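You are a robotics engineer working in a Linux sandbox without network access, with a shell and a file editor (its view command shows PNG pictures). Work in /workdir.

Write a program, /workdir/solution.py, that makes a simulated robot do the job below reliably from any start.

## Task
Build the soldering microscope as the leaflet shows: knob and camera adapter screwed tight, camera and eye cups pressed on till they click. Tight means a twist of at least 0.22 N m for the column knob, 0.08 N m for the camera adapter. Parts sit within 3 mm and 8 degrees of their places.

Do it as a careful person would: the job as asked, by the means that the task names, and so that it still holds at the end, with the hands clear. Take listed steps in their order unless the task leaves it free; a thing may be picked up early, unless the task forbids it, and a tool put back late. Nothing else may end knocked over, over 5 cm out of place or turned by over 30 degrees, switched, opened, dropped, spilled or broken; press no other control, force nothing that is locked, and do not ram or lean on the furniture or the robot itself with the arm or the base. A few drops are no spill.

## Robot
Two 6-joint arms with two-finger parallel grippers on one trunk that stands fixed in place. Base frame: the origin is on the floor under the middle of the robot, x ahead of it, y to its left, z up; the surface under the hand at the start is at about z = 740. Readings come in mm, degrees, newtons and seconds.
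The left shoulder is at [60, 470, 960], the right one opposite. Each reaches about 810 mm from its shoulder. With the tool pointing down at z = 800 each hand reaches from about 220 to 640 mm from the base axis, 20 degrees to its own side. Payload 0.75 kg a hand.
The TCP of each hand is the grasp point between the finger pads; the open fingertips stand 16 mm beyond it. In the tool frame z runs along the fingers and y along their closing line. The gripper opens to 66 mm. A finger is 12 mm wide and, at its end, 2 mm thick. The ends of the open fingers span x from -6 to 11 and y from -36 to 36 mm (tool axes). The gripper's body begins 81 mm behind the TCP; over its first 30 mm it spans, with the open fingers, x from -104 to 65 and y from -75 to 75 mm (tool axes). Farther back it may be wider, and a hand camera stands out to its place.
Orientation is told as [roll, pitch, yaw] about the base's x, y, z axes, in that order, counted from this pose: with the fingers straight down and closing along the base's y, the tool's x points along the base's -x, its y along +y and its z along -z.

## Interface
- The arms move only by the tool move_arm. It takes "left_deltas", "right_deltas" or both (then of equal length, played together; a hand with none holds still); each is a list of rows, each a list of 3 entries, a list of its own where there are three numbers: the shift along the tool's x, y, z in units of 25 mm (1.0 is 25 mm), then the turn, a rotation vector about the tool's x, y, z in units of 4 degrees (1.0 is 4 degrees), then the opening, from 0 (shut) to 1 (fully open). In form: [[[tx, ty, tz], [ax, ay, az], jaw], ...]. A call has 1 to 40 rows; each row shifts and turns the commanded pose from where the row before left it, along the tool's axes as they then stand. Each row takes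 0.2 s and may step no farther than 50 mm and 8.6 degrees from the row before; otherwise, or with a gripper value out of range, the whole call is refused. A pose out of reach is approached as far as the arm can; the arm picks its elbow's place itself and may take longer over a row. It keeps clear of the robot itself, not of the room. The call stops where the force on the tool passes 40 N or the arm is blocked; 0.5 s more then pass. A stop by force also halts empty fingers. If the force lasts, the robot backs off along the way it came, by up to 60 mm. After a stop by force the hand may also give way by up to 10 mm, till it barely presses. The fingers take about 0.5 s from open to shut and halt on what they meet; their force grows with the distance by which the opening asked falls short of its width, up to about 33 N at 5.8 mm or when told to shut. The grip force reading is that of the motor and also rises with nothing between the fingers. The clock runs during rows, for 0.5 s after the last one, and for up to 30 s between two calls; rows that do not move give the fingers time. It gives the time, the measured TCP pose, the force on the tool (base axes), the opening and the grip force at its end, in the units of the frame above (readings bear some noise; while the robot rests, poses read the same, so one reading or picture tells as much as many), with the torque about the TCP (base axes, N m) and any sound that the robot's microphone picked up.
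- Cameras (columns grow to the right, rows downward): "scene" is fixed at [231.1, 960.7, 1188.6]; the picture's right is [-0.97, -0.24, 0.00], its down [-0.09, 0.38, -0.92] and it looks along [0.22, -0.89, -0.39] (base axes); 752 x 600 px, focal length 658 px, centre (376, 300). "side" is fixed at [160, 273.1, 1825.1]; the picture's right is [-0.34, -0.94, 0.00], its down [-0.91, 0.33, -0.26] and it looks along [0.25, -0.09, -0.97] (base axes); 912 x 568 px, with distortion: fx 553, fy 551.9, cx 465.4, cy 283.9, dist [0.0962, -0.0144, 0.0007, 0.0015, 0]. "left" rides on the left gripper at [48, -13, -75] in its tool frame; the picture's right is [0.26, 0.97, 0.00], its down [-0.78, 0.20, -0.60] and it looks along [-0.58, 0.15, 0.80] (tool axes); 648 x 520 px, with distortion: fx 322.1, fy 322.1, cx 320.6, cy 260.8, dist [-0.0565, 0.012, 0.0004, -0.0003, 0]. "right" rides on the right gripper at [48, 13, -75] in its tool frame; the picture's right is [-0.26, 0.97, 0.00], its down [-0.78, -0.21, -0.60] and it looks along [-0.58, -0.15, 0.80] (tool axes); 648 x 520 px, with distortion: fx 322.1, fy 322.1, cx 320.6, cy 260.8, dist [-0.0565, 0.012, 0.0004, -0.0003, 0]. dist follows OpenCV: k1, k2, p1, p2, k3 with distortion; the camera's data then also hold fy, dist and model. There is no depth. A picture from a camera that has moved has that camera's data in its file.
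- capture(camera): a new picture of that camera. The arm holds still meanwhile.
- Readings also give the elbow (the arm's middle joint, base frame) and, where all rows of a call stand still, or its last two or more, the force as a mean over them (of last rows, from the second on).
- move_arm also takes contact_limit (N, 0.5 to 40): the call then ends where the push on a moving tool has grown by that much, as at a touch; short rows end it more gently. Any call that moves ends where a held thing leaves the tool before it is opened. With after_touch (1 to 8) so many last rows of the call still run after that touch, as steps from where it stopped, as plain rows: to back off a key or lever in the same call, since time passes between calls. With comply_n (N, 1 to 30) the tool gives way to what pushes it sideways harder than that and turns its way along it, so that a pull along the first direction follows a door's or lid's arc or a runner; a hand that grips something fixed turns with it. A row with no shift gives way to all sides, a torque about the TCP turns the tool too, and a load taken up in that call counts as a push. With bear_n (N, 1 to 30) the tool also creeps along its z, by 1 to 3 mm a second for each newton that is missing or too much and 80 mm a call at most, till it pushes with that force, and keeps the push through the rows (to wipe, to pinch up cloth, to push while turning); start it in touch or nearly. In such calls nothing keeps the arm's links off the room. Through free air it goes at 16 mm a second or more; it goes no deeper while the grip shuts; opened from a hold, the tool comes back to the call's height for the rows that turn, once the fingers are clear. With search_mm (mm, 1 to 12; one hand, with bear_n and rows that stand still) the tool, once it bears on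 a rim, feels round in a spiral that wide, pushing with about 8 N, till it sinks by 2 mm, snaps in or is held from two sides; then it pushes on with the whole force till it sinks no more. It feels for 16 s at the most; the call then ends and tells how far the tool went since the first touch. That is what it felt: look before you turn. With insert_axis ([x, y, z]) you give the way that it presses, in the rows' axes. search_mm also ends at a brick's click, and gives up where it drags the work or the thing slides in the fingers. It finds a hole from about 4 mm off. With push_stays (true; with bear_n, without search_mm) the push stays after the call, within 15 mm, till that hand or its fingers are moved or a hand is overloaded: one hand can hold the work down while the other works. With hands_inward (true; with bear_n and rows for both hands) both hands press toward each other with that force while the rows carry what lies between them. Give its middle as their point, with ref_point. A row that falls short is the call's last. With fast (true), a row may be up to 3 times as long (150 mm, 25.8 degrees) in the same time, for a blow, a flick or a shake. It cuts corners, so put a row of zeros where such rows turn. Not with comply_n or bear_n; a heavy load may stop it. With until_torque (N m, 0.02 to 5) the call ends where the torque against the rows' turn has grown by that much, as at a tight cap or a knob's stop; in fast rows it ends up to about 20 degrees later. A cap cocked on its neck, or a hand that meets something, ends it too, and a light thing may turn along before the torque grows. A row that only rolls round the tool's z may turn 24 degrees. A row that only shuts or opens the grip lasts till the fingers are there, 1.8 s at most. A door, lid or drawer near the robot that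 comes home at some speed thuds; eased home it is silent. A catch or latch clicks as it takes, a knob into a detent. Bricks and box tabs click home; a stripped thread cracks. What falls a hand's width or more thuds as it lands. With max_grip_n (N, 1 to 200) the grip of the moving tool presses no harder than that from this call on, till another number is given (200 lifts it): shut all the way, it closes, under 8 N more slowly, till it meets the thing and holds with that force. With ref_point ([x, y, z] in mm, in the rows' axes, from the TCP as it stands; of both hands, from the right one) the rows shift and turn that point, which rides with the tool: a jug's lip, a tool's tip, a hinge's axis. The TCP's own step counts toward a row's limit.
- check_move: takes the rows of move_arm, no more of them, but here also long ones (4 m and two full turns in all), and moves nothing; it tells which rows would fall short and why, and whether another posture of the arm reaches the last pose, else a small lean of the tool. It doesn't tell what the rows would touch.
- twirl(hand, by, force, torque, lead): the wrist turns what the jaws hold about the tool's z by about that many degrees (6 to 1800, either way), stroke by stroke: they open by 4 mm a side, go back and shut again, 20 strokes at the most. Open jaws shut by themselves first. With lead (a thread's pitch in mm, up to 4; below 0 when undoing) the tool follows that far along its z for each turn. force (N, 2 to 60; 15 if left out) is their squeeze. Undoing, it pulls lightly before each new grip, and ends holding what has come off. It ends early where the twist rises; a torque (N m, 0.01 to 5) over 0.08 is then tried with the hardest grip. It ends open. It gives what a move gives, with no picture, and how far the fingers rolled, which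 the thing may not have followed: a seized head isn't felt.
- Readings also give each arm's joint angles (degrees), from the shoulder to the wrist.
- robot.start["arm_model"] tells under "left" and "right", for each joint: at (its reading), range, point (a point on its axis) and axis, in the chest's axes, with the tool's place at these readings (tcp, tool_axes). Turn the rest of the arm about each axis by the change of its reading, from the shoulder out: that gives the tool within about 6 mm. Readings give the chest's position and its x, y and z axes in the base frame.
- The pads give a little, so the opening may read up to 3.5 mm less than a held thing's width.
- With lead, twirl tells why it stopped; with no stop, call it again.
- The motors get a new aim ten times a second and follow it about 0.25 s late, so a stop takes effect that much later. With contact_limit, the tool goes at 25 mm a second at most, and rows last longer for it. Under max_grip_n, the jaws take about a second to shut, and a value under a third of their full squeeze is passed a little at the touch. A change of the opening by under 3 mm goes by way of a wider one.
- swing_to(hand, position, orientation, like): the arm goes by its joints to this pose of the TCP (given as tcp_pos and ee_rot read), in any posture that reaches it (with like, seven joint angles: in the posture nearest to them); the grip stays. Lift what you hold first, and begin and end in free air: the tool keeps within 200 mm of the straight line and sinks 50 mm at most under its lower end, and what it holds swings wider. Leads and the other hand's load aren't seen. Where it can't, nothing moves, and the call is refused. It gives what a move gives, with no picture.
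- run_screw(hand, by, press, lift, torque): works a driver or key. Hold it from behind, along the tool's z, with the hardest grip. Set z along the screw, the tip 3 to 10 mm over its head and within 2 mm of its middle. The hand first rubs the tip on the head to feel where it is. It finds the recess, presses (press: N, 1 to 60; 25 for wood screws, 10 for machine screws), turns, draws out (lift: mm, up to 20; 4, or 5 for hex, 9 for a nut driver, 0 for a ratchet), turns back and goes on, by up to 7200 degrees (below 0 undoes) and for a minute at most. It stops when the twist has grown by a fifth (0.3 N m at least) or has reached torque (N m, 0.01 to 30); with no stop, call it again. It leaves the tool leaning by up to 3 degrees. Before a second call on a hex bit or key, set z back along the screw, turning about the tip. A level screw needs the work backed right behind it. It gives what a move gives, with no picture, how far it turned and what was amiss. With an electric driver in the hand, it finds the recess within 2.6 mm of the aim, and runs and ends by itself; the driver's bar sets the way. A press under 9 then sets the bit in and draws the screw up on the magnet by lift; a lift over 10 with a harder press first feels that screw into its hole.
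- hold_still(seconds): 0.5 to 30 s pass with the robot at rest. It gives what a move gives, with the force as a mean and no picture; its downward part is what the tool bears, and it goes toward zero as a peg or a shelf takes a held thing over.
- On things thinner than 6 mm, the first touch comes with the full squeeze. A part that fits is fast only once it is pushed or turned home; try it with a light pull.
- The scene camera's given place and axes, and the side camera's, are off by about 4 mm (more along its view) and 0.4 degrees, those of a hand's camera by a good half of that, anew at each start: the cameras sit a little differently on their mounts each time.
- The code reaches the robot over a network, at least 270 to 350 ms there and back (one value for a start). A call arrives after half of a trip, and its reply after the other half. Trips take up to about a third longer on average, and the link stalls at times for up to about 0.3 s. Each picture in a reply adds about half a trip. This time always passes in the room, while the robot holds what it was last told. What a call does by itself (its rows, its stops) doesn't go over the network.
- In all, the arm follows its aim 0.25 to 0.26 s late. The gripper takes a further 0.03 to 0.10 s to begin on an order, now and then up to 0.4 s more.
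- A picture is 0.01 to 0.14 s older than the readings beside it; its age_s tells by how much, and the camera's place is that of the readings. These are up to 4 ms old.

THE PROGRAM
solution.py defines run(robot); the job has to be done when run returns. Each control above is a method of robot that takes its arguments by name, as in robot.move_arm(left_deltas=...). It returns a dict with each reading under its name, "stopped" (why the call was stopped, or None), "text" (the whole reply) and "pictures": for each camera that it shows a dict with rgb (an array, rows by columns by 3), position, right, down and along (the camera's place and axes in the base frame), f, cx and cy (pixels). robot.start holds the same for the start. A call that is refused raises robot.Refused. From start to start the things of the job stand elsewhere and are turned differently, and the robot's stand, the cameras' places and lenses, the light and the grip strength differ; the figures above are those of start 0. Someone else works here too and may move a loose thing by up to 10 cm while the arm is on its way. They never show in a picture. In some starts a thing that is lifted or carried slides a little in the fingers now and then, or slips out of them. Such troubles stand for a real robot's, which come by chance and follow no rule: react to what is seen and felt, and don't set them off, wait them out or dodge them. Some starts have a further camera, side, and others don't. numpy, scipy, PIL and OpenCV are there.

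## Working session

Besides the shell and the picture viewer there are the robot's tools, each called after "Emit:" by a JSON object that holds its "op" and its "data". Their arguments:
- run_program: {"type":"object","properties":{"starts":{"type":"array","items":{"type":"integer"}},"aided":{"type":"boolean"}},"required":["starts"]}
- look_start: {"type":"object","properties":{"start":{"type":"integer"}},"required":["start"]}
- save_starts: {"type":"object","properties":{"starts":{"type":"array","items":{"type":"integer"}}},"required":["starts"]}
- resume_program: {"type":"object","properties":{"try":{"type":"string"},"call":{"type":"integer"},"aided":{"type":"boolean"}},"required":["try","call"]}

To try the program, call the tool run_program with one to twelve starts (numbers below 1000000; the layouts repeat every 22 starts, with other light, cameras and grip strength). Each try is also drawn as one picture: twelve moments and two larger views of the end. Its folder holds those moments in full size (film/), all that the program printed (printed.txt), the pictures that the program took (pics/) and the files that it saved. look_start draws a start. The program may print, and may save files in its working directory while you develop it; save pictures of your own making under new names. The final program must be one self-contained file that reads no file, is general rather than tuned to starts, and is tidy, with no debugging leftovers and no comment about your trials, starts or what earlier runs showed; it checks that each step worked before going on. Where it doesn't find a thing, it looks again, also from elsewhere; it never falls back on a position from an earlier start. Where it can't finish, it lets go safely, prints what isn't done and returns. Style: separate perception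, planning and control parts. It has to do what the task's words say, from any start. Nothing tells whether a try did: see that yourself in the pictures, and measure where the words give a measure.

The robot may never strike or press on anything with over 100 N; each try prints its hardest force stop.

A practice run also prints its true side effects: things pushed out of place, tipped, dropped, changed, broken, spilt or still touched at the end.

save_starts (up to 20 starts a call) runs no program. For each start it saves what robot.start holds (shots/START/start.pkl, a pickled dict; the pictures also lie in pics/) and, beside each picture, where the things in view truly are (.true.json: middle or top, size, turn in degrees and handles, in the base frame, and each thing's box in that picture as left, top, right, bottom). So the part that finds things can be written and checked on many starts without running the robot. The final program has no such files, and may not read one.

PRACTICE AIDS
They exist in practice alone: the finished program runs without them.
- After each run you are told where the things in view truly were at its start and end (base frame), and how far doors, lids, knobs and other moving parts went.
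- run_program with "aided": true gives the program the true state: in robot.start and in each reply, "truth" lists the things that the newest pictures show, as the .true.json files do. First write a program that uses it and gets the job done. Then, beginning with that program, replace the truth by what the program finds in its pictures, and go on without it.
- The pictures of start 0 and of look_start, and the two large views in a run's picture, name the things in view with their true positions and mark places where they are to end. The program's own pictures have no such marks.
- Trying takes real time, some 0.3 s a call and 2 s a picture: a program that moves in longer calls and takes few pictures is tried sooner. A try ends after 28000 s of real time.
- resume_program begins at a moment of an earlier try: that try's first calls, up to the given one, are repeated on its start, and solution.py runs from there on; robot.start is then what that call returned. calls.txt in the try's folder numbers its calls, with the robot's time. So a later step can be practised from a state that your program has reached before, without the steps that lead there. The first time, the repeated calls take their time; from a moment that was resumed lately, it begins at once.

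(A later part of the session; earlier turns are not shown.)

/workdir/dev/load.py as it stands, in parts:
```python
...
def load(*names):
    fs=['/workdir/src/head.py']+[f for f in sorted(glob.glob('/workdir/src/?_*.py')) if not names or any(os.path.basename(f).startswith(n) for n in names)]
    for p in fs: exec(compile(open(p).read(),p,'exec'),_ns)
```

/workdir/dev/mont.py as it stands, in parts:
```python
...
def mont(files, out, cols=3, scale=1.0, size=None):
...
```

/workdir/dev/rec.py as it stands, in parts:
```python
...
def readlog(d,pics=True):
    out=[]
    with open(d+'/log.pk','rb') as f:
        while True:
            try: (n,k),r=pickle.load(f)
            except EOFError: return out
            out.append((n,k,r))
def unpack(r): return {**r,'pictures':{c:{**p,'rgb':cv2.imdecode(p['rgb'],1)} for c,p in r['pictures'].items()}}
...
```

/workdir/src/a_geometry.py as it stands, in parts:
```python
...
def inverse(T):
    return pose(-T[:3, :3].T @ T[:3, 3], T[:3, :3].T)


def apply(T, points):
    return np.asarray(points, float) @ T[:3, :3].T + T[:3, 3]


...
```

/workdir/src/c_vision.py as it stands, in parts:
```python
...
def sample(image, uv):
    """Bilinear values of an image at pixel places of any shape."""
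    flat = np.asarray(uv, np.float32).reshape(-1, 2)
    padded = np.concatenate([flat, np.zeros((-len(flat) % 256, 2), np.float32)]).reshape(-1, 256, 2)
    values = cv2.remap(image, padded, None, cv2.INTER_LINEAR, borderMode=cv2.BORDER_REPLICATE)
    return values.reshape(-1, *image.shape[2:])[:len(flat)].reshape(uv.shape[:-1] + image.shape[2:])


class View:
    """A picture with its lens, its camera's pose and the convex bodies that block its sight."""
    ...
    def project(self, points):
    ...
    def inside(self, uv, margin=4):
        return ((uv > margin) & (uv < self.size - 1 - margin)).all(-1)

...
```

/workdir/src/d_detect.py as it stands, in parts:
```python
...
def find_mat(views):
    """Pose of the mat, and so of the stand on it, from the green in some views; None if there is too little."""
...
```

```bash
cd /workdir; cat src/e_paths.py src/g_control.py src/h_task.py; cat solution.py; cat dev/c.py dev/rec.py dev/load.py dev/mont.py
```

```text
# ======================================================================================
# Planning: reach, clearance, routes and places to look from
# ======================================================================================

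SAFE_LOW = np.array([-170.0, -60.0, 24.0, -165.0, 12.0, -165.0])
SAFE_HIGH = np.array([170.0, 67.0, 150.0, 165.0, 120.0, 165.0])
PARKED = np.array([-22.0, -8.0, 84.0, 0.0, 92.0, 0.0])
TRAVEL_GAP = 24.0


def aimed(hand, point, lean, swing_=0.0, roll=0.0):
    """Tool axes that lean away from the shoulder by `lean`, swung about the vertical and rolled."""
    away = point - shoulder(hand)
    return rot_z(math.degrees(math.atan2(away[1], away[0])) + swing_) @ rot_y(-lean) @ TOOL_DOWN @ rot_z(roll)


def awkwardness(q):
    """Cost of a posture near the arm's limits or near a stretched elbow or wrist."""
    room = np.minimum(q - SAFE_LOW, SAFE_HIGH - q)
    return float((np.maximum(1 - room / [20, 6, 25, 70, 22, 60], 0) ** 2).sum())


class Space:
    """The room as one arm meets it, with its fingers at some opening and perhaps a load (points, tool frame)."""

    def __init__(self, calibration, obstacles, opening=FULL_OPENING, load=None):
        self.calibration, self.hand, self.obstacles = calibration, calibration.hand, obstacles
        self.fingers = both_fingers(FINGER_SKIN, opening)
        self.rough = np.concatenate([self.fingers[::3], BODY_SKIN] + ([] if load is None else [load[::2]]))

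    def reach(self, T):
        """Joint readings for a tool pose, or None where the arm cannot take it with room to spare."""
        q = self.calibration.joints(T)
        return q if q is not None and (q > SAFE_LOW).all() and (q < SAFE_HIGH).all() else None

    def arm_gap(self, q, limit=40.0):
        return self.obstacles.distance(link_points(self.hand, q), limit + LINK_RADIUS).min() - LINK_RADIUS

    def gap(self, q, limit=40.0):
        """Least distance of the arm, the hand and its load from the obstacles."""
        points = apply(self.calibration.tool(q), self.rough)
        return min(self.obstacles.distance(points, limit).min(), self.arm_gap(q, limit))

    def is_free(self, start, end, gaps):
        """Whether the joints' straight way keeps its distance; `gaps` is what the two ends leave."""
        travel = np.abs(end - start) @ [11, 11, 8, 2.5, 3.5, 2]
        done = 0.0
        while done < travel:
            need = min(TRAVEL_GAP, gaps[0] - 3 + 0.08 * done, gaps[1] - 3 + 0.08 * (travel - done))
            gap = self.gap(start + (end - start) * done / travel, 70.0)
            if gap < need:
                return False
            done += max(1.3 * (gap - need), 16.0)
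        return True

    def withdrawn(self, q, rise, back):
        T = self.calibration.tool(q)
        inward = unit((shoulder(self.hand) - T[:3, 3]) * [1, 1, 0])
        return q if rise == back == 0 else self.calibration.joints(shifted(T, rise * UP + back * inward))

    def route(self, start, goal):
        """Joint postures from start to goal with free ways between them; None if there are none."""
        escapes = ((0, 0), (45, 0), (40, 45), (100, 50), (10, 100), (170, 110), (260, 190))

        def exits(q):
            own, found = self.gap(q), []
            for rise, back in escapes:
                via = self.withdrawn(q, rise, back)
                if via is not None and (via > JOINT_LOW + 2).all() and (via < JOINT_HIGH - 2).all() and via[4] > 6 \
                        and np.abs(via - q).max() < 75 and self.is_free(q, via, (own, TRAVEL_GAP + 3)):
                    found.append((math.hypot(rise, back), via, self.gap(via)))
            return found

        if self.is_free(start, goal, (self.gap(start), self.gap(goal))):
            return [start, goal]
        for a, b in sorted(itertools.product(exits(start), exits(goal)), key=lambda pair: pair[0][0] + pair[1][0]):
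            if self.is_free(a[1], b[1], (a[2], b[2])):
                return [start, a[1], b[1], goal]
        return None

    def lookout(self, point, distance, direction, near):
        """A free posture, not far from `near`, whose camera sees a point clear of the fingers along some direction."""
        mount, options = self.calibration.mount, []
        sight = mount[:3, :3] @ unit([0, -0.36, 1])
        for lean, swing_, roll in itertools.product(range(-10, 71, 10), (-40, -20, 0, 20, 40), range(-120, 121, 30)):
            axes = aimed(self.hand, point, lean, swing_, roll)
            T = pose(point - axes @ (sight * distance + mount[:3, 3]), axes)
            q = joints_for(self.hand, T)
            if q is not None:
                cost = angle_between(axes @ sight, direction) / 12 + np.abs(q - near).sum() / 130 + awkwardness(q)
                options.append((cost, len(options), T))
        for _, _, T in sorted(options)[:60]:
            q = self.reach(T)
            if q is not None and self.gap(q) > TRAVEL_GAP + 6:
                return q
        return None
# ======================================================================================
# Control: moving soft arms with friction to where they should be
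# ======================================================================================

STILL = ([0.0, 0.0, 0.0], [0.0, 0.0, 0.0])
PLAY = np.array([0.25, 0.6, 0.48, 0.2, 0.14, 0.36])
STIFFNESS = np.array([1.2, 3.0, 3.3, 0.5, 0.45, 0.17])


class Setback(Exception):
    """A step went wrong in a way that another attempt may mend."""


def eased(length):
    """Shares of a way of `length` full rows at which rows end, with a gentle start and stop."""
    steps = np.array([0.4, 0.8] + [1.0] * max(math.ceil(length - 2.4), 0) + [0.7, 0.35, 0.15])
    return np.cumsum(steps) / steps.sum()


class Arm:
    """One arm with its gripper and camera.

    A joint stays put while its command lies within its play of it, and trails the command by that much while
    it moves. `slack` is the command less the reading; leading each move by the play makes small moves exact.
    """

    def __init__(self, robot, hand):
        self.robot, self.hand = robot, hand
        self.calibration = Calibration(hand)
        self.play, self.slack, self.jaw = PLAY.copy(), np.zeros(6), 1.0
        self.held, self.in_hand = None, None
        self.read(robot.start)

    def settle_on(self, T):
        """Refines the coarse joint readings so that they give the finer reading of the tool's pose."""
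        for _ in range(3):
            now, points, axes = chain(self.hand, self.q)
            change = np.c_[np.radians(np.cross(axes, now[:3, 3] - points)), 3 * axes]
            gap = twist_between(now, T) * [1, 1, 1, 3, 3, 3]
            self.q = self.q + np.linalg.solve(change @ change.T + 0.02 * np.eye(6), change @ gap)

    def read(self, reply):
        roll, pitch, yaw = reply[f"{self.hand}_ee_rot"]
        self.q = np.delete(np.array(reply[f"{self.hand}_joint angles"], float), 2)
        self.settle_on(pose(reply[f"{self.hand}_tcp_pos"], rot_z(yaw) @ rot_y(pitch) @ rot_x(roll) @ TOOL_DOWN))
        self.opening = float(reply[f"{self.hand}_opening"])
        self.force = np.array(reply[f"{self.hand}_wrist_force"], float)
        self.torque = np.array(reply[f"{self.hand}_wrist_torque"], float)
        self.stopped, self.text = reply.get("stopped"), reply.get("text", "")

    @property
    def tool(self):
        return self.calibration.tool(self.q)

    def picture(self):
        """A new view from the hand's camera, whose pose is still the motors' reading."""
        view = View(self.robot.capture(camera=self.hand)["pictures"][self.hand])
        before = self.q
        self.settle_on(view.pose @ inverse(nominal_mount(self.hand)))
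        self.slack = self.slack + before - self.q
        view.blockers = finger_blockers(inverse(self.calibration.mount), self.opening)
        return view

    def send(self, commands, rest=2, **options):
        """Plays commanded joint postures as rows, then some rows at rest."""
        rows, command = [], self.q + self.slack
        before = forward(self.hand, command)
        for command in commands:
            after = forward(self.hand, command)
            step = inverse(before) @ after
            turn = vec_of(step[:3, :3])
            count = max(1, math.ceil(norm(step[:3, 3]) / 48), math.ceil(norm(turn) / 8.3))
            rows += [((rot_vec(-turn * k / count) @ step[:3, 3] / (25 * count)).tolist(), (turn / (4 * count)).tolist())
                     for k in range(count)]
            before = after
        rows = [[*row, self.jaw] for row in rows + [STILL] * rest]
        for first in range(0, len(rows), 40):
            self.read(self.robot.move_arm(**{f"{self.hand}_deltas": rows[first:first + 40]}, **options))
            if self.stopped:
                break
        self.slack = np.zeros(6) if self.stopped else command - self.q
        if self.held is not None:
            self.held.pose = self.tool @ self.in_hand

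    def lead(self, postures):
        """For each posture in turn, the slack with which each joint gets there; a joint at rest is eased."""
        slacks, before, slack = [], self.q, np.clip(self.slack, -self.play, self.play)
        for q in postures:
            moving = np.abs(q - before) > 0.004
            slack = np.where(moving, np.sign(q - before) * self.play, np.clip(slack, -0.6 * self.play, 0.6 * self.play))
            slacks.append(slack)
            before = np.where(moving, q, before)
        return np.array(slacks)

    def follow(self, postures, **options):
        """Moves through joint postures in free air, and learns the joints' play from short moves."""
        start, old, slacks = self.q, self.slack, self.lead(postures)
        self.send(np.array(postures) + slacks, **options)
        if self.stopped:
            return
        way = np.sign(slacks[-1]) * (np.abs(slacks[-1]) >= self.play)
        if np.abs(postures[-1] - start).max() < 4:
            excess = (self.q - postures[-1]) * way * (np.abs(slacks[-1] - old) > 0.9 * self.play)
            self.play = np.clip(self.play - 0.25 * excess, 0.5 * PLAY, 1.5 * PLAY)
        arrived = (way != 0) & ((self.q - start) * way > 0.04) | (np.abs(postures[-1] - start) > 4) & (way != 0)
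        self.slack = np.where(arrived, way * self.play, np.clip(self.slack, -self.play, self.play))

    def travel(self, corners_, pace=1.0):
        """Moves through the corners of a route, straight in joint space between them."""
        dense = np.concatenate([np.linspace(a, b, 12, endpoint=False) for a, b in zip(corners_, corners_[1:])]
                               + [corners_[-1][None]])
        tools = [forward(self.hand, q) for q in dense]
        steps = np.array([twist_between(a, b) for a, b in zip(tools, tools[1:])])
        rows = np.max([np.linalg.norm(steps[:, :3], axis=1) / 36, np.linalg.norm(steps[:, 3:], axis=1) / 7,
                       np.abs(np.diff(dense, axis=0)).max(1) / 8], 0) / pace
        length = np.r_[0, np.cumsum(rows + 1e-9)]
        places = eased(length[-1]) * length[-1]
        self.follow(np.array([np.interp(places, length, column) for column in dense.T]).T)

    def postures_along(self, poses):
        """Joint readings for true tool poses that lead on from where the tool is."""
        here = self.calibration.joints(self.tool)
        postures = [self.calibration.joints(T) for T in poses]
        if here is None or any(q is None for q in postures):
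            raise Setback(f"the {self.hand} arm cannot reach that far")
        return np.array(postures) + (self.q - here if np.abs(self.q - here).max() < 1 else 0)

    def line(self, goal, step):
        """Tool poses on the straight way to a goal, at most `step` mm apart."""
        start = self.tool
        twist = twist_between(start, goal)
        length = max(norm(twist[:3]), 4 * norm(twist[3:])) / step
        shares = eased(length) if length > 2 else np.array([0.45, 0.85, 1.0])
        return [nudged(start, twist * share) for share in shares]

    def glide(self, goal, step=14.0, **options):
        """Moves the tool straight to a pose through free air."""
        self.follow(self.postures_along(self.line(goal, step)), **options)

    def reach(self, goal, within=0.5, tries=5, point=(0, 0, 0)):
        """Corrects the tool's pose till a point of it is within so many mm of where the goal has it."""
        for _ in range(tries):
            tool = self.tool
            if norm(apply(tool, point) - apply(goal, point)) < within and norm(twist_between(tool, goal)[3:]) < 0.25 + within / 2:
                return True
            target = self.postures_along([goal])[0]
            _, points, axes = chain(self.hand, self.q)
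            lever = np.maximum(np.linalg.norm(np.cross(axes, apply(tool, point) - points), axis=1), 60)
            target = np.where(np.radians(np.abs(target - self.q)) * lever < 0.3 * within, self.q, target)
            count = max(2, math.ceil(norm(twist_between(tool, goal)[:3]) / 6) + 1)
            self.follow([self.q + (target - self.q) * (1 - (1 - k / count) ** 2) for k in range(1, count + 1)])
        return False

    def set_jaw(self, opening, rest=3, **options):
        self.jaw = float(np.clip(opening / FULL_OPENING, 0, 1))
        self.send([], rest=rest, **options)
# ======================================================================================
# The job: looking round, and building step by step
# ======================================================================================


class Workshop:
    """The two arms and what they know of the table; one arm works while the other is parked."""

    def __init__(self, robot):
        self.robot, self.world = robot, World()
        self.arms = {hand: Arm(robot, hand) for hand in HANDS}

    def space(self, arm, without=()):
        """The room as an arm meets it now."""
        load = None if arm.held is None else apply(arm.in_hand, arm.held.kind.skin)
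        obstacles = self.world.obstacles([arm.held, *without])
        return Space(arm.calibration, obstacles, max(arm.opening, arm.jaw * FULL_OPENING), load)

    def go(self, arm, q):
        """Takes an arm to a joint posture by a free route."""
        route = self.space(arm).route(arm.q, q)
        if route is None:
            raise Setback(f"the {arm.hand} arm finds no free way")
        arm.travel(route, pace=1.0 if arm.held is None else 0.75)
        if arm.stopped:
            raise Setback(f"the {arm.hand} arm was stopped on its way: {arm.stopped}")

    def park(self, arm):
        if np.abs(arm.q - PARKED).max() > 6:
            self.go(arm, PARKED)

    def take_arm(self, hand):
        """The arm of that side, with the other one out of its way."""
        self.park(self.arms[OTHER[hand]])
        return self.arms[hand]

    def fixed_views(self, fresh=False):
        names = [name for name in self.robot.start["pictures"] if name not in HANDS]
        return [View((self.robot.capture(camera=name) if fresh else self.robot.start)["pictures"][name]) for name in names]

    def look(self, arm, things=()):
        """Takes a picture, and fits the hand's camera and the given things to it."""
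        view = arm.picture()
        return view, self.interpret(arm, view, arm.q, things)

    def interpret(self, arm, view, q, things=()):
        calibration, world = arm.calibration, self.world
        change = calibration.place(view, q)
        expected, landmarks = view.pose, [world.mat, world.stand]
        if arm.held is not None:
            arm.held.pose = calibration.tool(q) @ arm.in_hand
        fit = Fit([view], landmarks + list(things), world, arm.held if arm.held in things else None).run()
        found = sum(fit.support[mark] * fit.seen[mark] for mark in landmarks)
        view.is_placed = found > max(25, 0.5 * sum(fit.seen[mark] for mark in landmarks))
        if view.is_placed:
            calibration.learn(change, twist_between(expected, view.pose), view.cov, fit.cov_of(view))
            view.cov = fit.cov_of(view)
        return fit

    def locate_stand(self):
        """Finds the mat with the stand on it; its pose then anchors everything else."""
        views = self.fixed_views()
        where = find_mat(views)
        if where is None:
            raise Setback("the mat is not in sight")
        both = Thing(Kind("mat and stand", slab(MAT_X, (-MAT_Y, MAT_Y), (0, MAT_TOP), 8, BROWN, GREEN) + stand_pieces()),
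                     where, spread((8, 8, 0), (0, 0, 1.5)))
        Fit(views, [both], self.world).run()
        self.world.mat.pose = self.world.stand.pose = both.pose

    def survey(self):
        """Looks over the whole table with both hands; returns the views."""
        world = self.world
        behind = apply(world.stand.pose, (COLUMN_X + 90, 0, 0))[0]
        world.clutter = [Solid.of(box((190, 1300), (-1200, 1200), (TABLE_Z, TABLE_Z + 85), WOOD)
                                  + box((behind, 1300), (-1200, 1200), (TABLE_Z, TABLE_Z + 280), WOOD))]
        middle, views = world.stand.pose[1, 3], []
        for hand in HANDS:
            arm, side = self.take_arm(hand), SIDE[hand]
            spots = [((500, middle + 40 * side), 360), ((450, middle), 330)]
            for row, y in enumerate(np.arange(middle * side + 60, 620 - 130 * side, 150) * side):
                spots += [((x, y), 250 + (x - 330) / 8) for x in (330, 500, 670)[::1 - 2 * (row % 2)]]
            shots = []
            for index, ((x, y), distance) in enumerate(spots):
                point = np.array([x, y, TABLE_Z + 15])
                direction = unit(point - shoulder(hand)) * [0.5, 0.5, 0] + rot_z(140 * index) @ [0.25, 0, -1]
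                q = self.space(arm).lookout(point, distance, direction, arm.q)
                if q is not None:
                    self.go(arm, q)
                    shots.append((arm.picture(), arm.q))
            arm.calibration.mount = fit_mount(hand, [(view, arm.opening) for view, _ in shots[::3]])
            for view, q in shots:
                view.blockers = finger_blockers(inverse(arm.calibration.mount), arm.opening)
                self.interpret(arm, view, q)
            views += [view for view, _ in shots]
        return views
import sys; sys.path.insert(0,'/workdir/dev')
from c import *
def run(robot):
    rb=Rec(robot); f=open('out.txt','w'); P=lambda *a:print(*a,file=f,flush=True)
    w=Workshop(rb); w.locate_stand(); h='right'; arm=w.take_arm(h)
    p=np.array([470,-150,950.]); T=pose(p,aimed(h,p,40,10)); w.go(arm,w.space(arm).reach(T))
    S={'c':arm.q.copy()}
    def do(dqs,rest=1):
        rows=[]
        for d in dqs:
            st=inverse(forward(h,S['c']))@forward(h,S['c']+d); S['c']=S['c']+d; rows.append([(st[:3,3]/25).tolist(),(vec_of(st[:3,:3])/4).tolist(),1.])
        arm.read(rb.move_arm(right_deltas=rows+[[[0,0,0],[0,0,0],1.]]*rest))
    def pq(): return joints_for(h,View(robot.capture(camera=h)['pictures'][h]).pose@inverse(nominal_mount(h)))
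    E=np.eye(6); P(arm.q)
    for j,st,n in((5,.1,28),(4,.1,24),(3,.15,24)):
        q0=pq(); out=[]; F=[]
        for k in range(n): do([E[j]*st]); out.append(pq()-q0); F.append(np.r_[arm.force,arm.torque*10])
        out=np.array(out); P('joint',j,st)
        for i in (0,2,3,4,5): P(' q',i,fmt(out[:,i]))
        for i in range(6): P(' F',i,fmt(np.array(F)[:,i],6,1))
import os; os.environ['OMP_NUM_THREADS']='1'; os.environ['OPENBLAS_NUM_THREADS']='1'
import sys; sys.path.insert(0,'/workdir/dev')
import load as L; L.load(); globals().update({k:v for k,v in L._ns.items() if not k.startswith('_')})
from rec import *
from mont import mont
cv2.setNumThreads(1)
np.set_printoptions(precision=2,suppress=True,linewidth=200)
def TT(r,h):
    a,b,c=r[h+'_ee_rot']; return pose(r[h+'_tcp_pos'],rot_z(c)@rot_y(b)@rot_x(a)@TOOL_DOWN)
def fmt(a,w=6,p=2): return ''.join(f'{x:{w}.{p}f}' for x in a)
# dev-only: records calls, replays them offline
import pickle,time,glob,json,cv2,numpy as np,os
class Rec:
    def __init__(s,robot): s._r=robot; s.start=robot.start; s.Refused=robot.Refused; s.log=[('start',{},s._strip(robot.start),0)]; s.t=0
    def _strip(s,r):
        o={k:v for k,v in r.items() if k!='pictures'}
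        o['pictures']={c:{**p,'rgb':cv2.imencode('.png',np.asarray(p['rgb']),[cv2.IMWRITE_PNG_COMPRESSION,1])[1]} for c,p in (r.get('pictures') or {}).items()}
        with open('log.pk','ab') as f: pickle.dump((getattr(s,'_last',('start',{})),o),f)
        return None
    def __getattr__(s,n):
        f=getattr(s._r,n)
        def g(**k):
            t=time.time(); r=f(**k); s.t+=time.time()-t; s._last=(n,k); s.log.append((n,time.time()-t,s._strip(r))); return r
        return g
def readlog(d,pics=True):
    out=[]
    with open(d+'/log.pk','rb') as f:
        while True:
            try: (n,k),r=pickle.load(f)
            except EOFError: return out
            out.append((n,k,r))
def unpack(r): return {**r,'pictures':{c:{**p,'rgb':cv2.imdecode(p['rgb'],1)} for c,p in r['pictures'].items()}}
class End(BaseException): pass
class Replay:
    class Refused(Exception): pass
    def __init__(s,d,i=0): s.L=readlog(d); s.start=unpack(s.L[0][2]); s.i=i
    def __getattr__(s,n):
        def g(**k):
            j=s.i+1
            if n=='capture':
                while j<len(s.L) and s.L[j][0]!='capture': j+=1
            elif j<len(s.L) and s.L[j][0]=='capture': return unpack([l for l in s.L[:j] if l[0]!='capture'][-1][2])
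            if j>=len(s.L): raise End()
            s.i=j; return unpack(s.L[j][2])
        return g
import glob,os,sys,json,pickle,time
_ns=globals()
def load(*names):
    fs=['/workdir/src/head.py']+[f for f in sorted(glob.glob('/workdir/src/?_*.py')) if not names or any(os.path.basename(f).startswith(n) for n in names)]
    for p in fs: exec(compile(open(p).read(),p,'exec'),_ns)
import sys, cv2, numpy as np
def mont(files, out, cols=3, scale=1.0, size=None):
    ims=[cv2.imread(f) if isinstance(f,str) else f for f in files]
    ims=[i for i in ims if i is not None]
    if size is None:
        w=int(max(i.shape[1] for i in ims)*scale); h=int(max(i.shape[0] for i in ims)*scale)
    else: w,h=size
    rows=(len(ims)+cols-1)//cols
    M=np.zeros((rows*h,cols*w,3),np.uint8)
    for k,i in enumerate(ims):
        s=min(w/i.shape[1],h/i.shape[0])
        j=cv2.resize(i,(int(i.shape[1]*s),int(i.shape[0]*s)),interpolation=cv2.INTER_AREA if s<1 else cv2.INTER_CUBIC)
        M[(k//cols)*h:(k//cols)*h+j.shape[0],(k%cols)*w:(k%cols)*w+j.shape[1]]=j
    cv2.imwrite(out,M)
if __name__=='__main__':
    mont(sys.argv[4:],sys.argv[1],int(sys.argv[2]),float(sys.argv[3]))
```

View /workdir/start0/pics/000_scene.png

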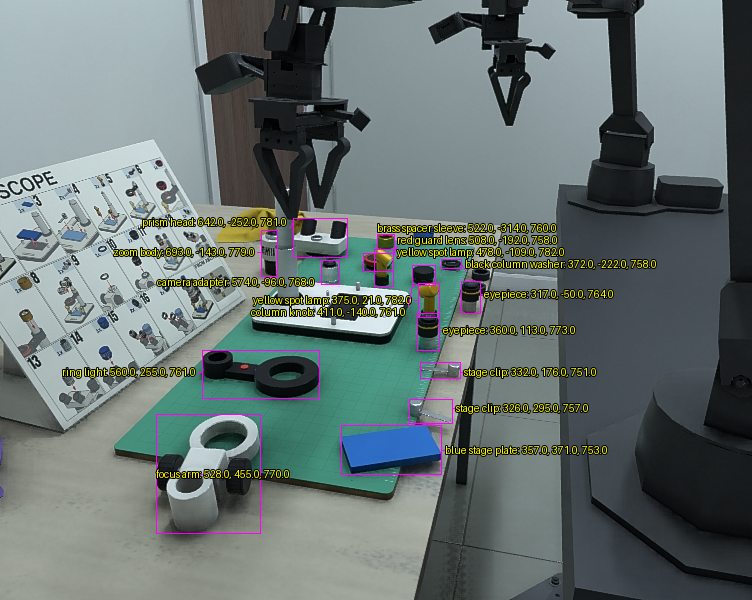

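```bash
cd /workdir; cat > dev/s1.py <<'E'
from c import *
L_=readlog('/workdir/runs/008_start0')
ims=[unpack(r)['pictures'][k['camera']]['rgb'][...,::-1] for n,k,r in L_ if n=='capture']
print(len(ims))
mont(ims,'/workdir/view/a.png',6,0.5)
fs=[f'/workdir/shots/{s}/pics/000_scene.png' for s in range(24)]
mont(fs,'/workdir/view/b.png',6,size=(320,240))
E
cd dev; python s1.py; ls ../shots; ls ../runs/008_start0
```

```text
28
0
1
10
100
11
12
122
13
14
144
15
16
166
17
18
188
19
2
20
21
22
23
3
34
4
5
56
6
7
78
8
9
calls.txt
film
film.png
log.pk
out.txt
pics
printed.txt
solution.py
```

View /workdir/view/a.png

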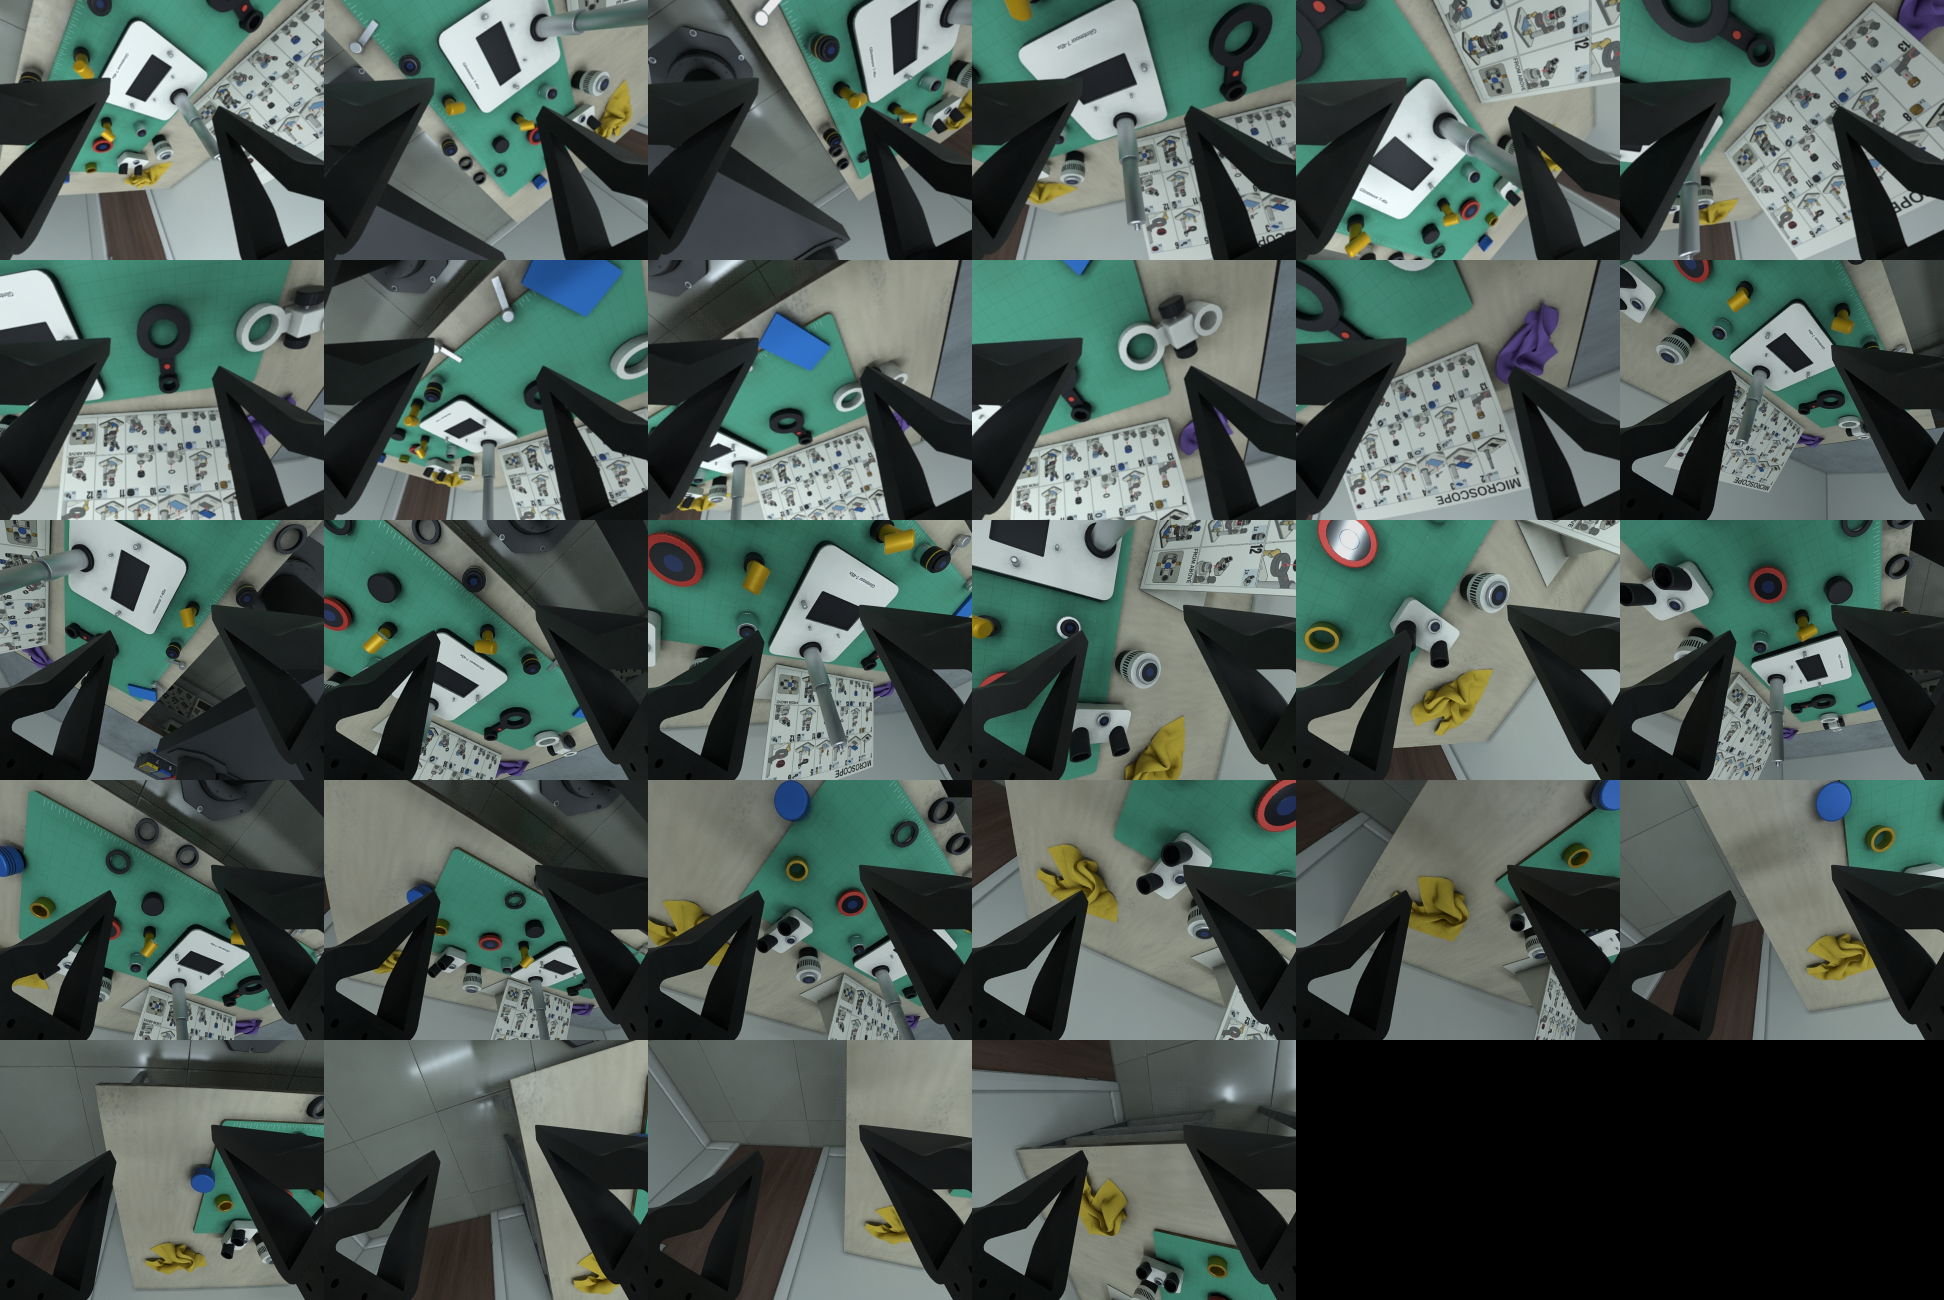

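View /workdir/view/b.png

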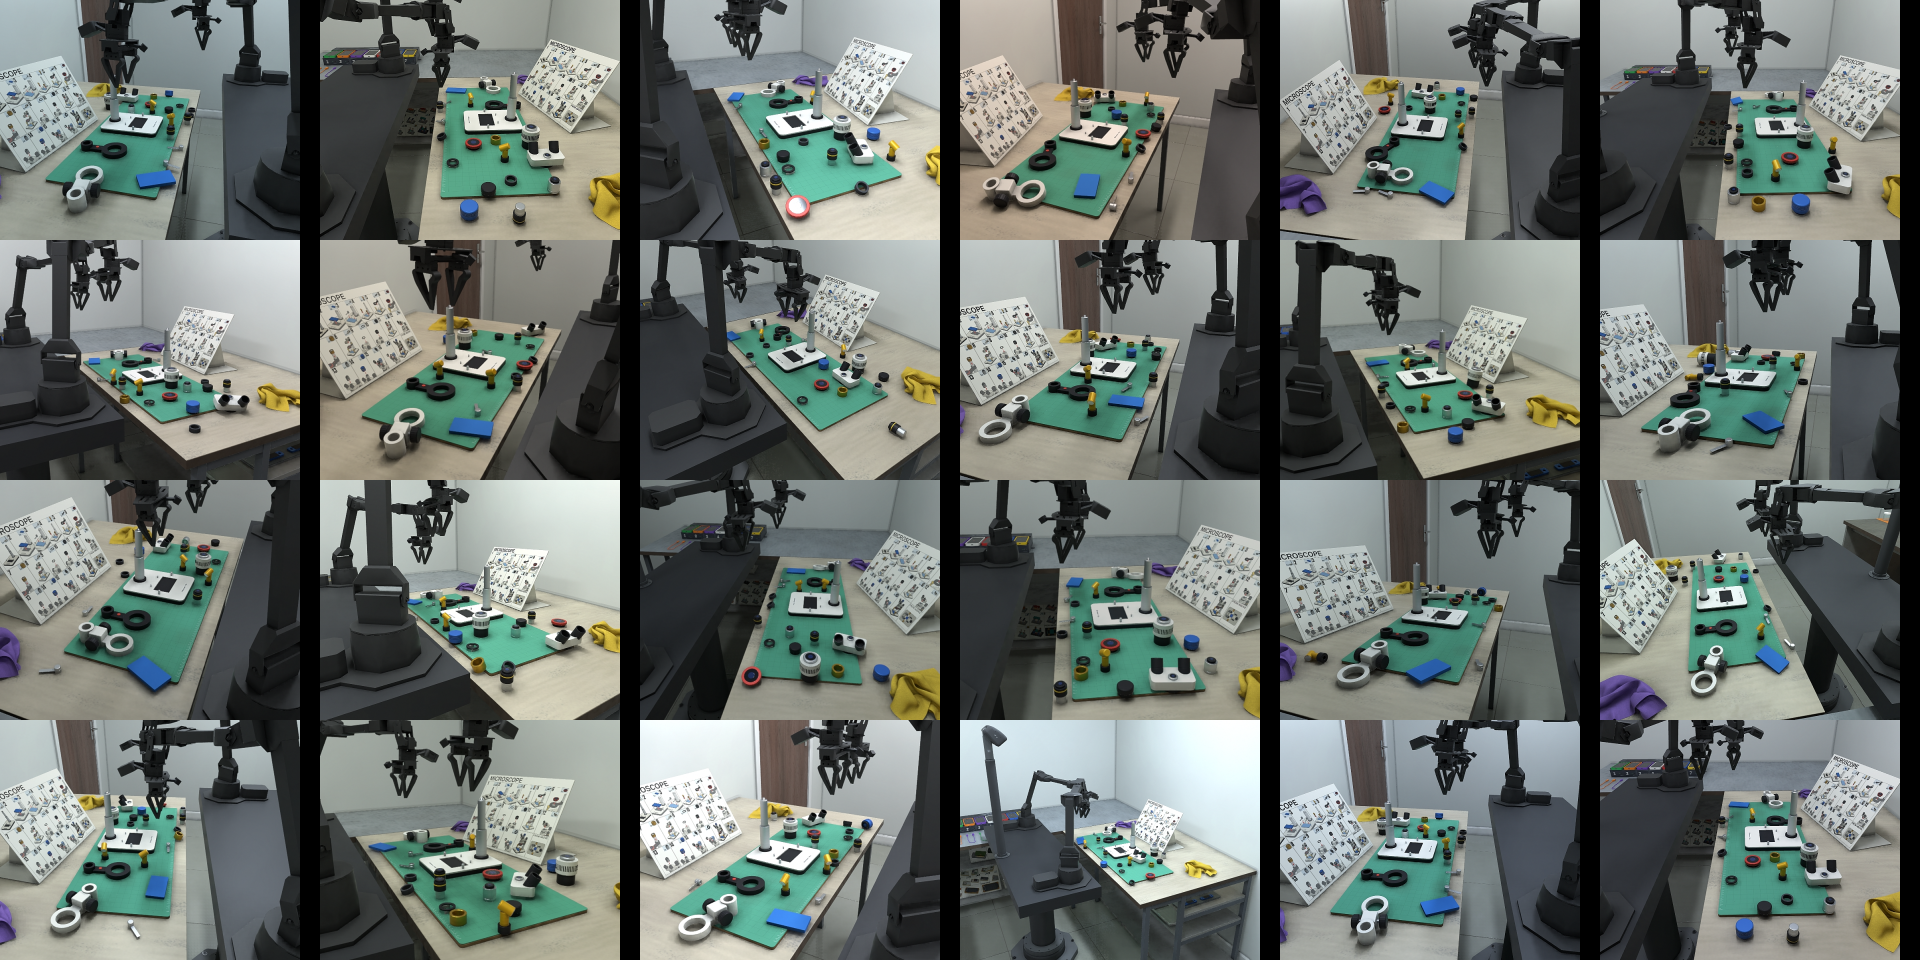

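```bash
cd /workdir/dev; cat > s2.py <<'E'
from c import *
import json,glob,pickle
allp=[]
ims=[]
for s in range(22):
    st=pickle.load(open(f'../shots/{s}/start.pkl','rb'))
    views=[View(p) for n,p in st['pictures'].items() if n not in HANDS]
    M=find_mat(views)
    seen={}
    for f in glob.glob(f'../shots/{s}/pics/*.true.json'):
        j=json.load(open(f))
        for t in (j if isinstance(j,list) else j['things']):
            p=t.get('middle') or t.get('top'); seen[(t['name'],tuple(p))]=t
    P=np.array([apply(inverse(M),k[1]) for k in seen])
    allp.append(P)
    if s==0: print(list(seen.values())[0])
    if 'side' in st['pictures']:
        v=View(st['pictures']['side'])
        y,x=np.meshgrid(np.arange(900,-900,-5.),np.arange(600,-400,-5.))
        g=apply(M,np.stack([x,y,0*x],-1)); ims.append(np.clip(sample(v.image,v.project(g))*v.inside(v.project(g))[...,None],0,255).astype(np.uint8)[...,::-1].copy())
        for p in P: cv2.circle(ims[-1],(int((900-p[1])/5),int((600-p[0])/5)),2,(0,0,255),-1)
P=np.concatenate(allp); print(P.min(0),P.max(0),len(P))
print(np.percentile(P[:,0],[1,5,95,99]),np.percentile(P[:,1],[1,5,95,99]))
mont(ims[:20],'../view/a.png',5)
E
python s2.py
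```

```text
Traceback (most recent call last):
  File "/workdir/dev/s2.py", line 13, in <module>
    p=t.get('middle') or t.get('top'); seen[(t['name'],tuple(p))]=t
                                                       ~~~~~^^^
TypeError: 'NoneType' object is not iterable
```

View /workdir/view/a.png

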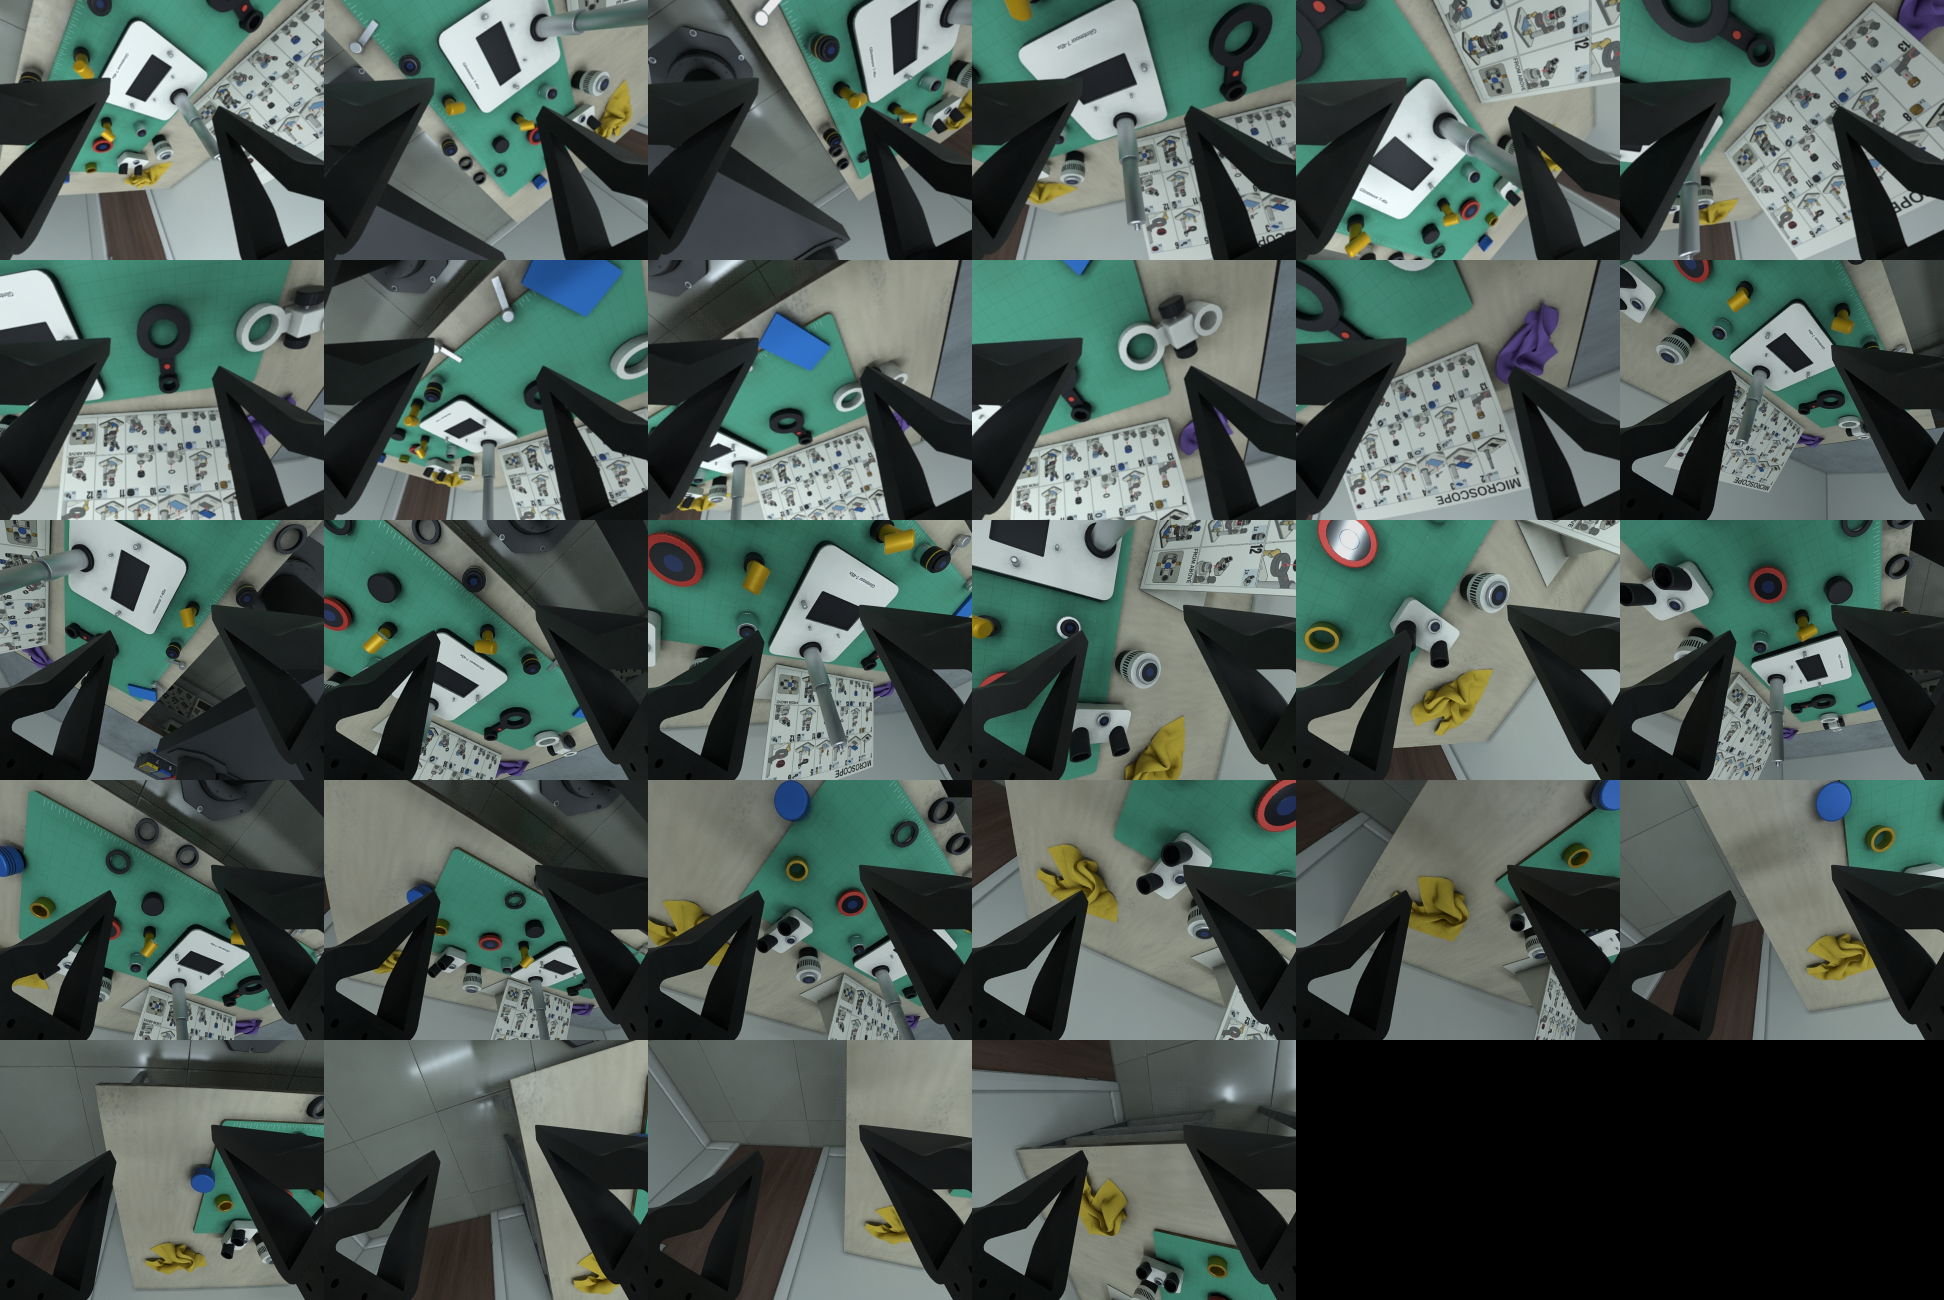

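```bash
cd /workdir/dev; head -c 700 ../shots/0/pics/000_scene.true.json | tr -d ' \n'; echo; sed -i "s/p=t.get('middle') or t.get('top')/p=[v for k,v in t.items() if 'middle' in k or 'centre' in k or 'top' in k][0]/" s2.py; python s2.py
```

```text
{"time_s":0.0,"things":[{"name":"bluestageplate","centre":[357.0,371.0,753.0],"size":[100.0,56.0,9.0],"yaw":28.0,"tilt":0,"foot_top_z":[749.0,758.0],"box":[341,425,441,474]},{"name":"stageclip","centre":[332.0,176.0,751.0],"size":[16.0,54.0,17.0],"yaw":105.0,"tilt":6,"foot_top_z":[740.0,763.0],"box":[420,362,460,378]},{"name":"stageclip","centre":[326.0,295.0,757.0],"size":[16.0,54.0,17.0],"yaw":-107.0,"tilt":0,"foot_top_z":[749.0,766.0],"box":[409,399,452,423]},{"name":"yellowspotlamp","centre":[375.0,21.0,782.0],"size":[35.0,26.0,66.0],"yaw":-38.0,"tilt":0,"foot_top_z":[749.0,815.0],"box":[418,283
{'name': 'blue stage plate', 'centre': [357.0, 371.0, 753.0], 'size': [100.0, 56.0, 9.0], 'yaw': 28.0, 'tilt': 0, 'foot_top_z': [749.0, 758.0], 'box': [347, -10, 420, 18]}
[-194. -534.    7.] [262. 474.  48.] 352
[-191.98 -182.45  191.25  239.45] [-474.98 -412.45  404.35  435.45]
```

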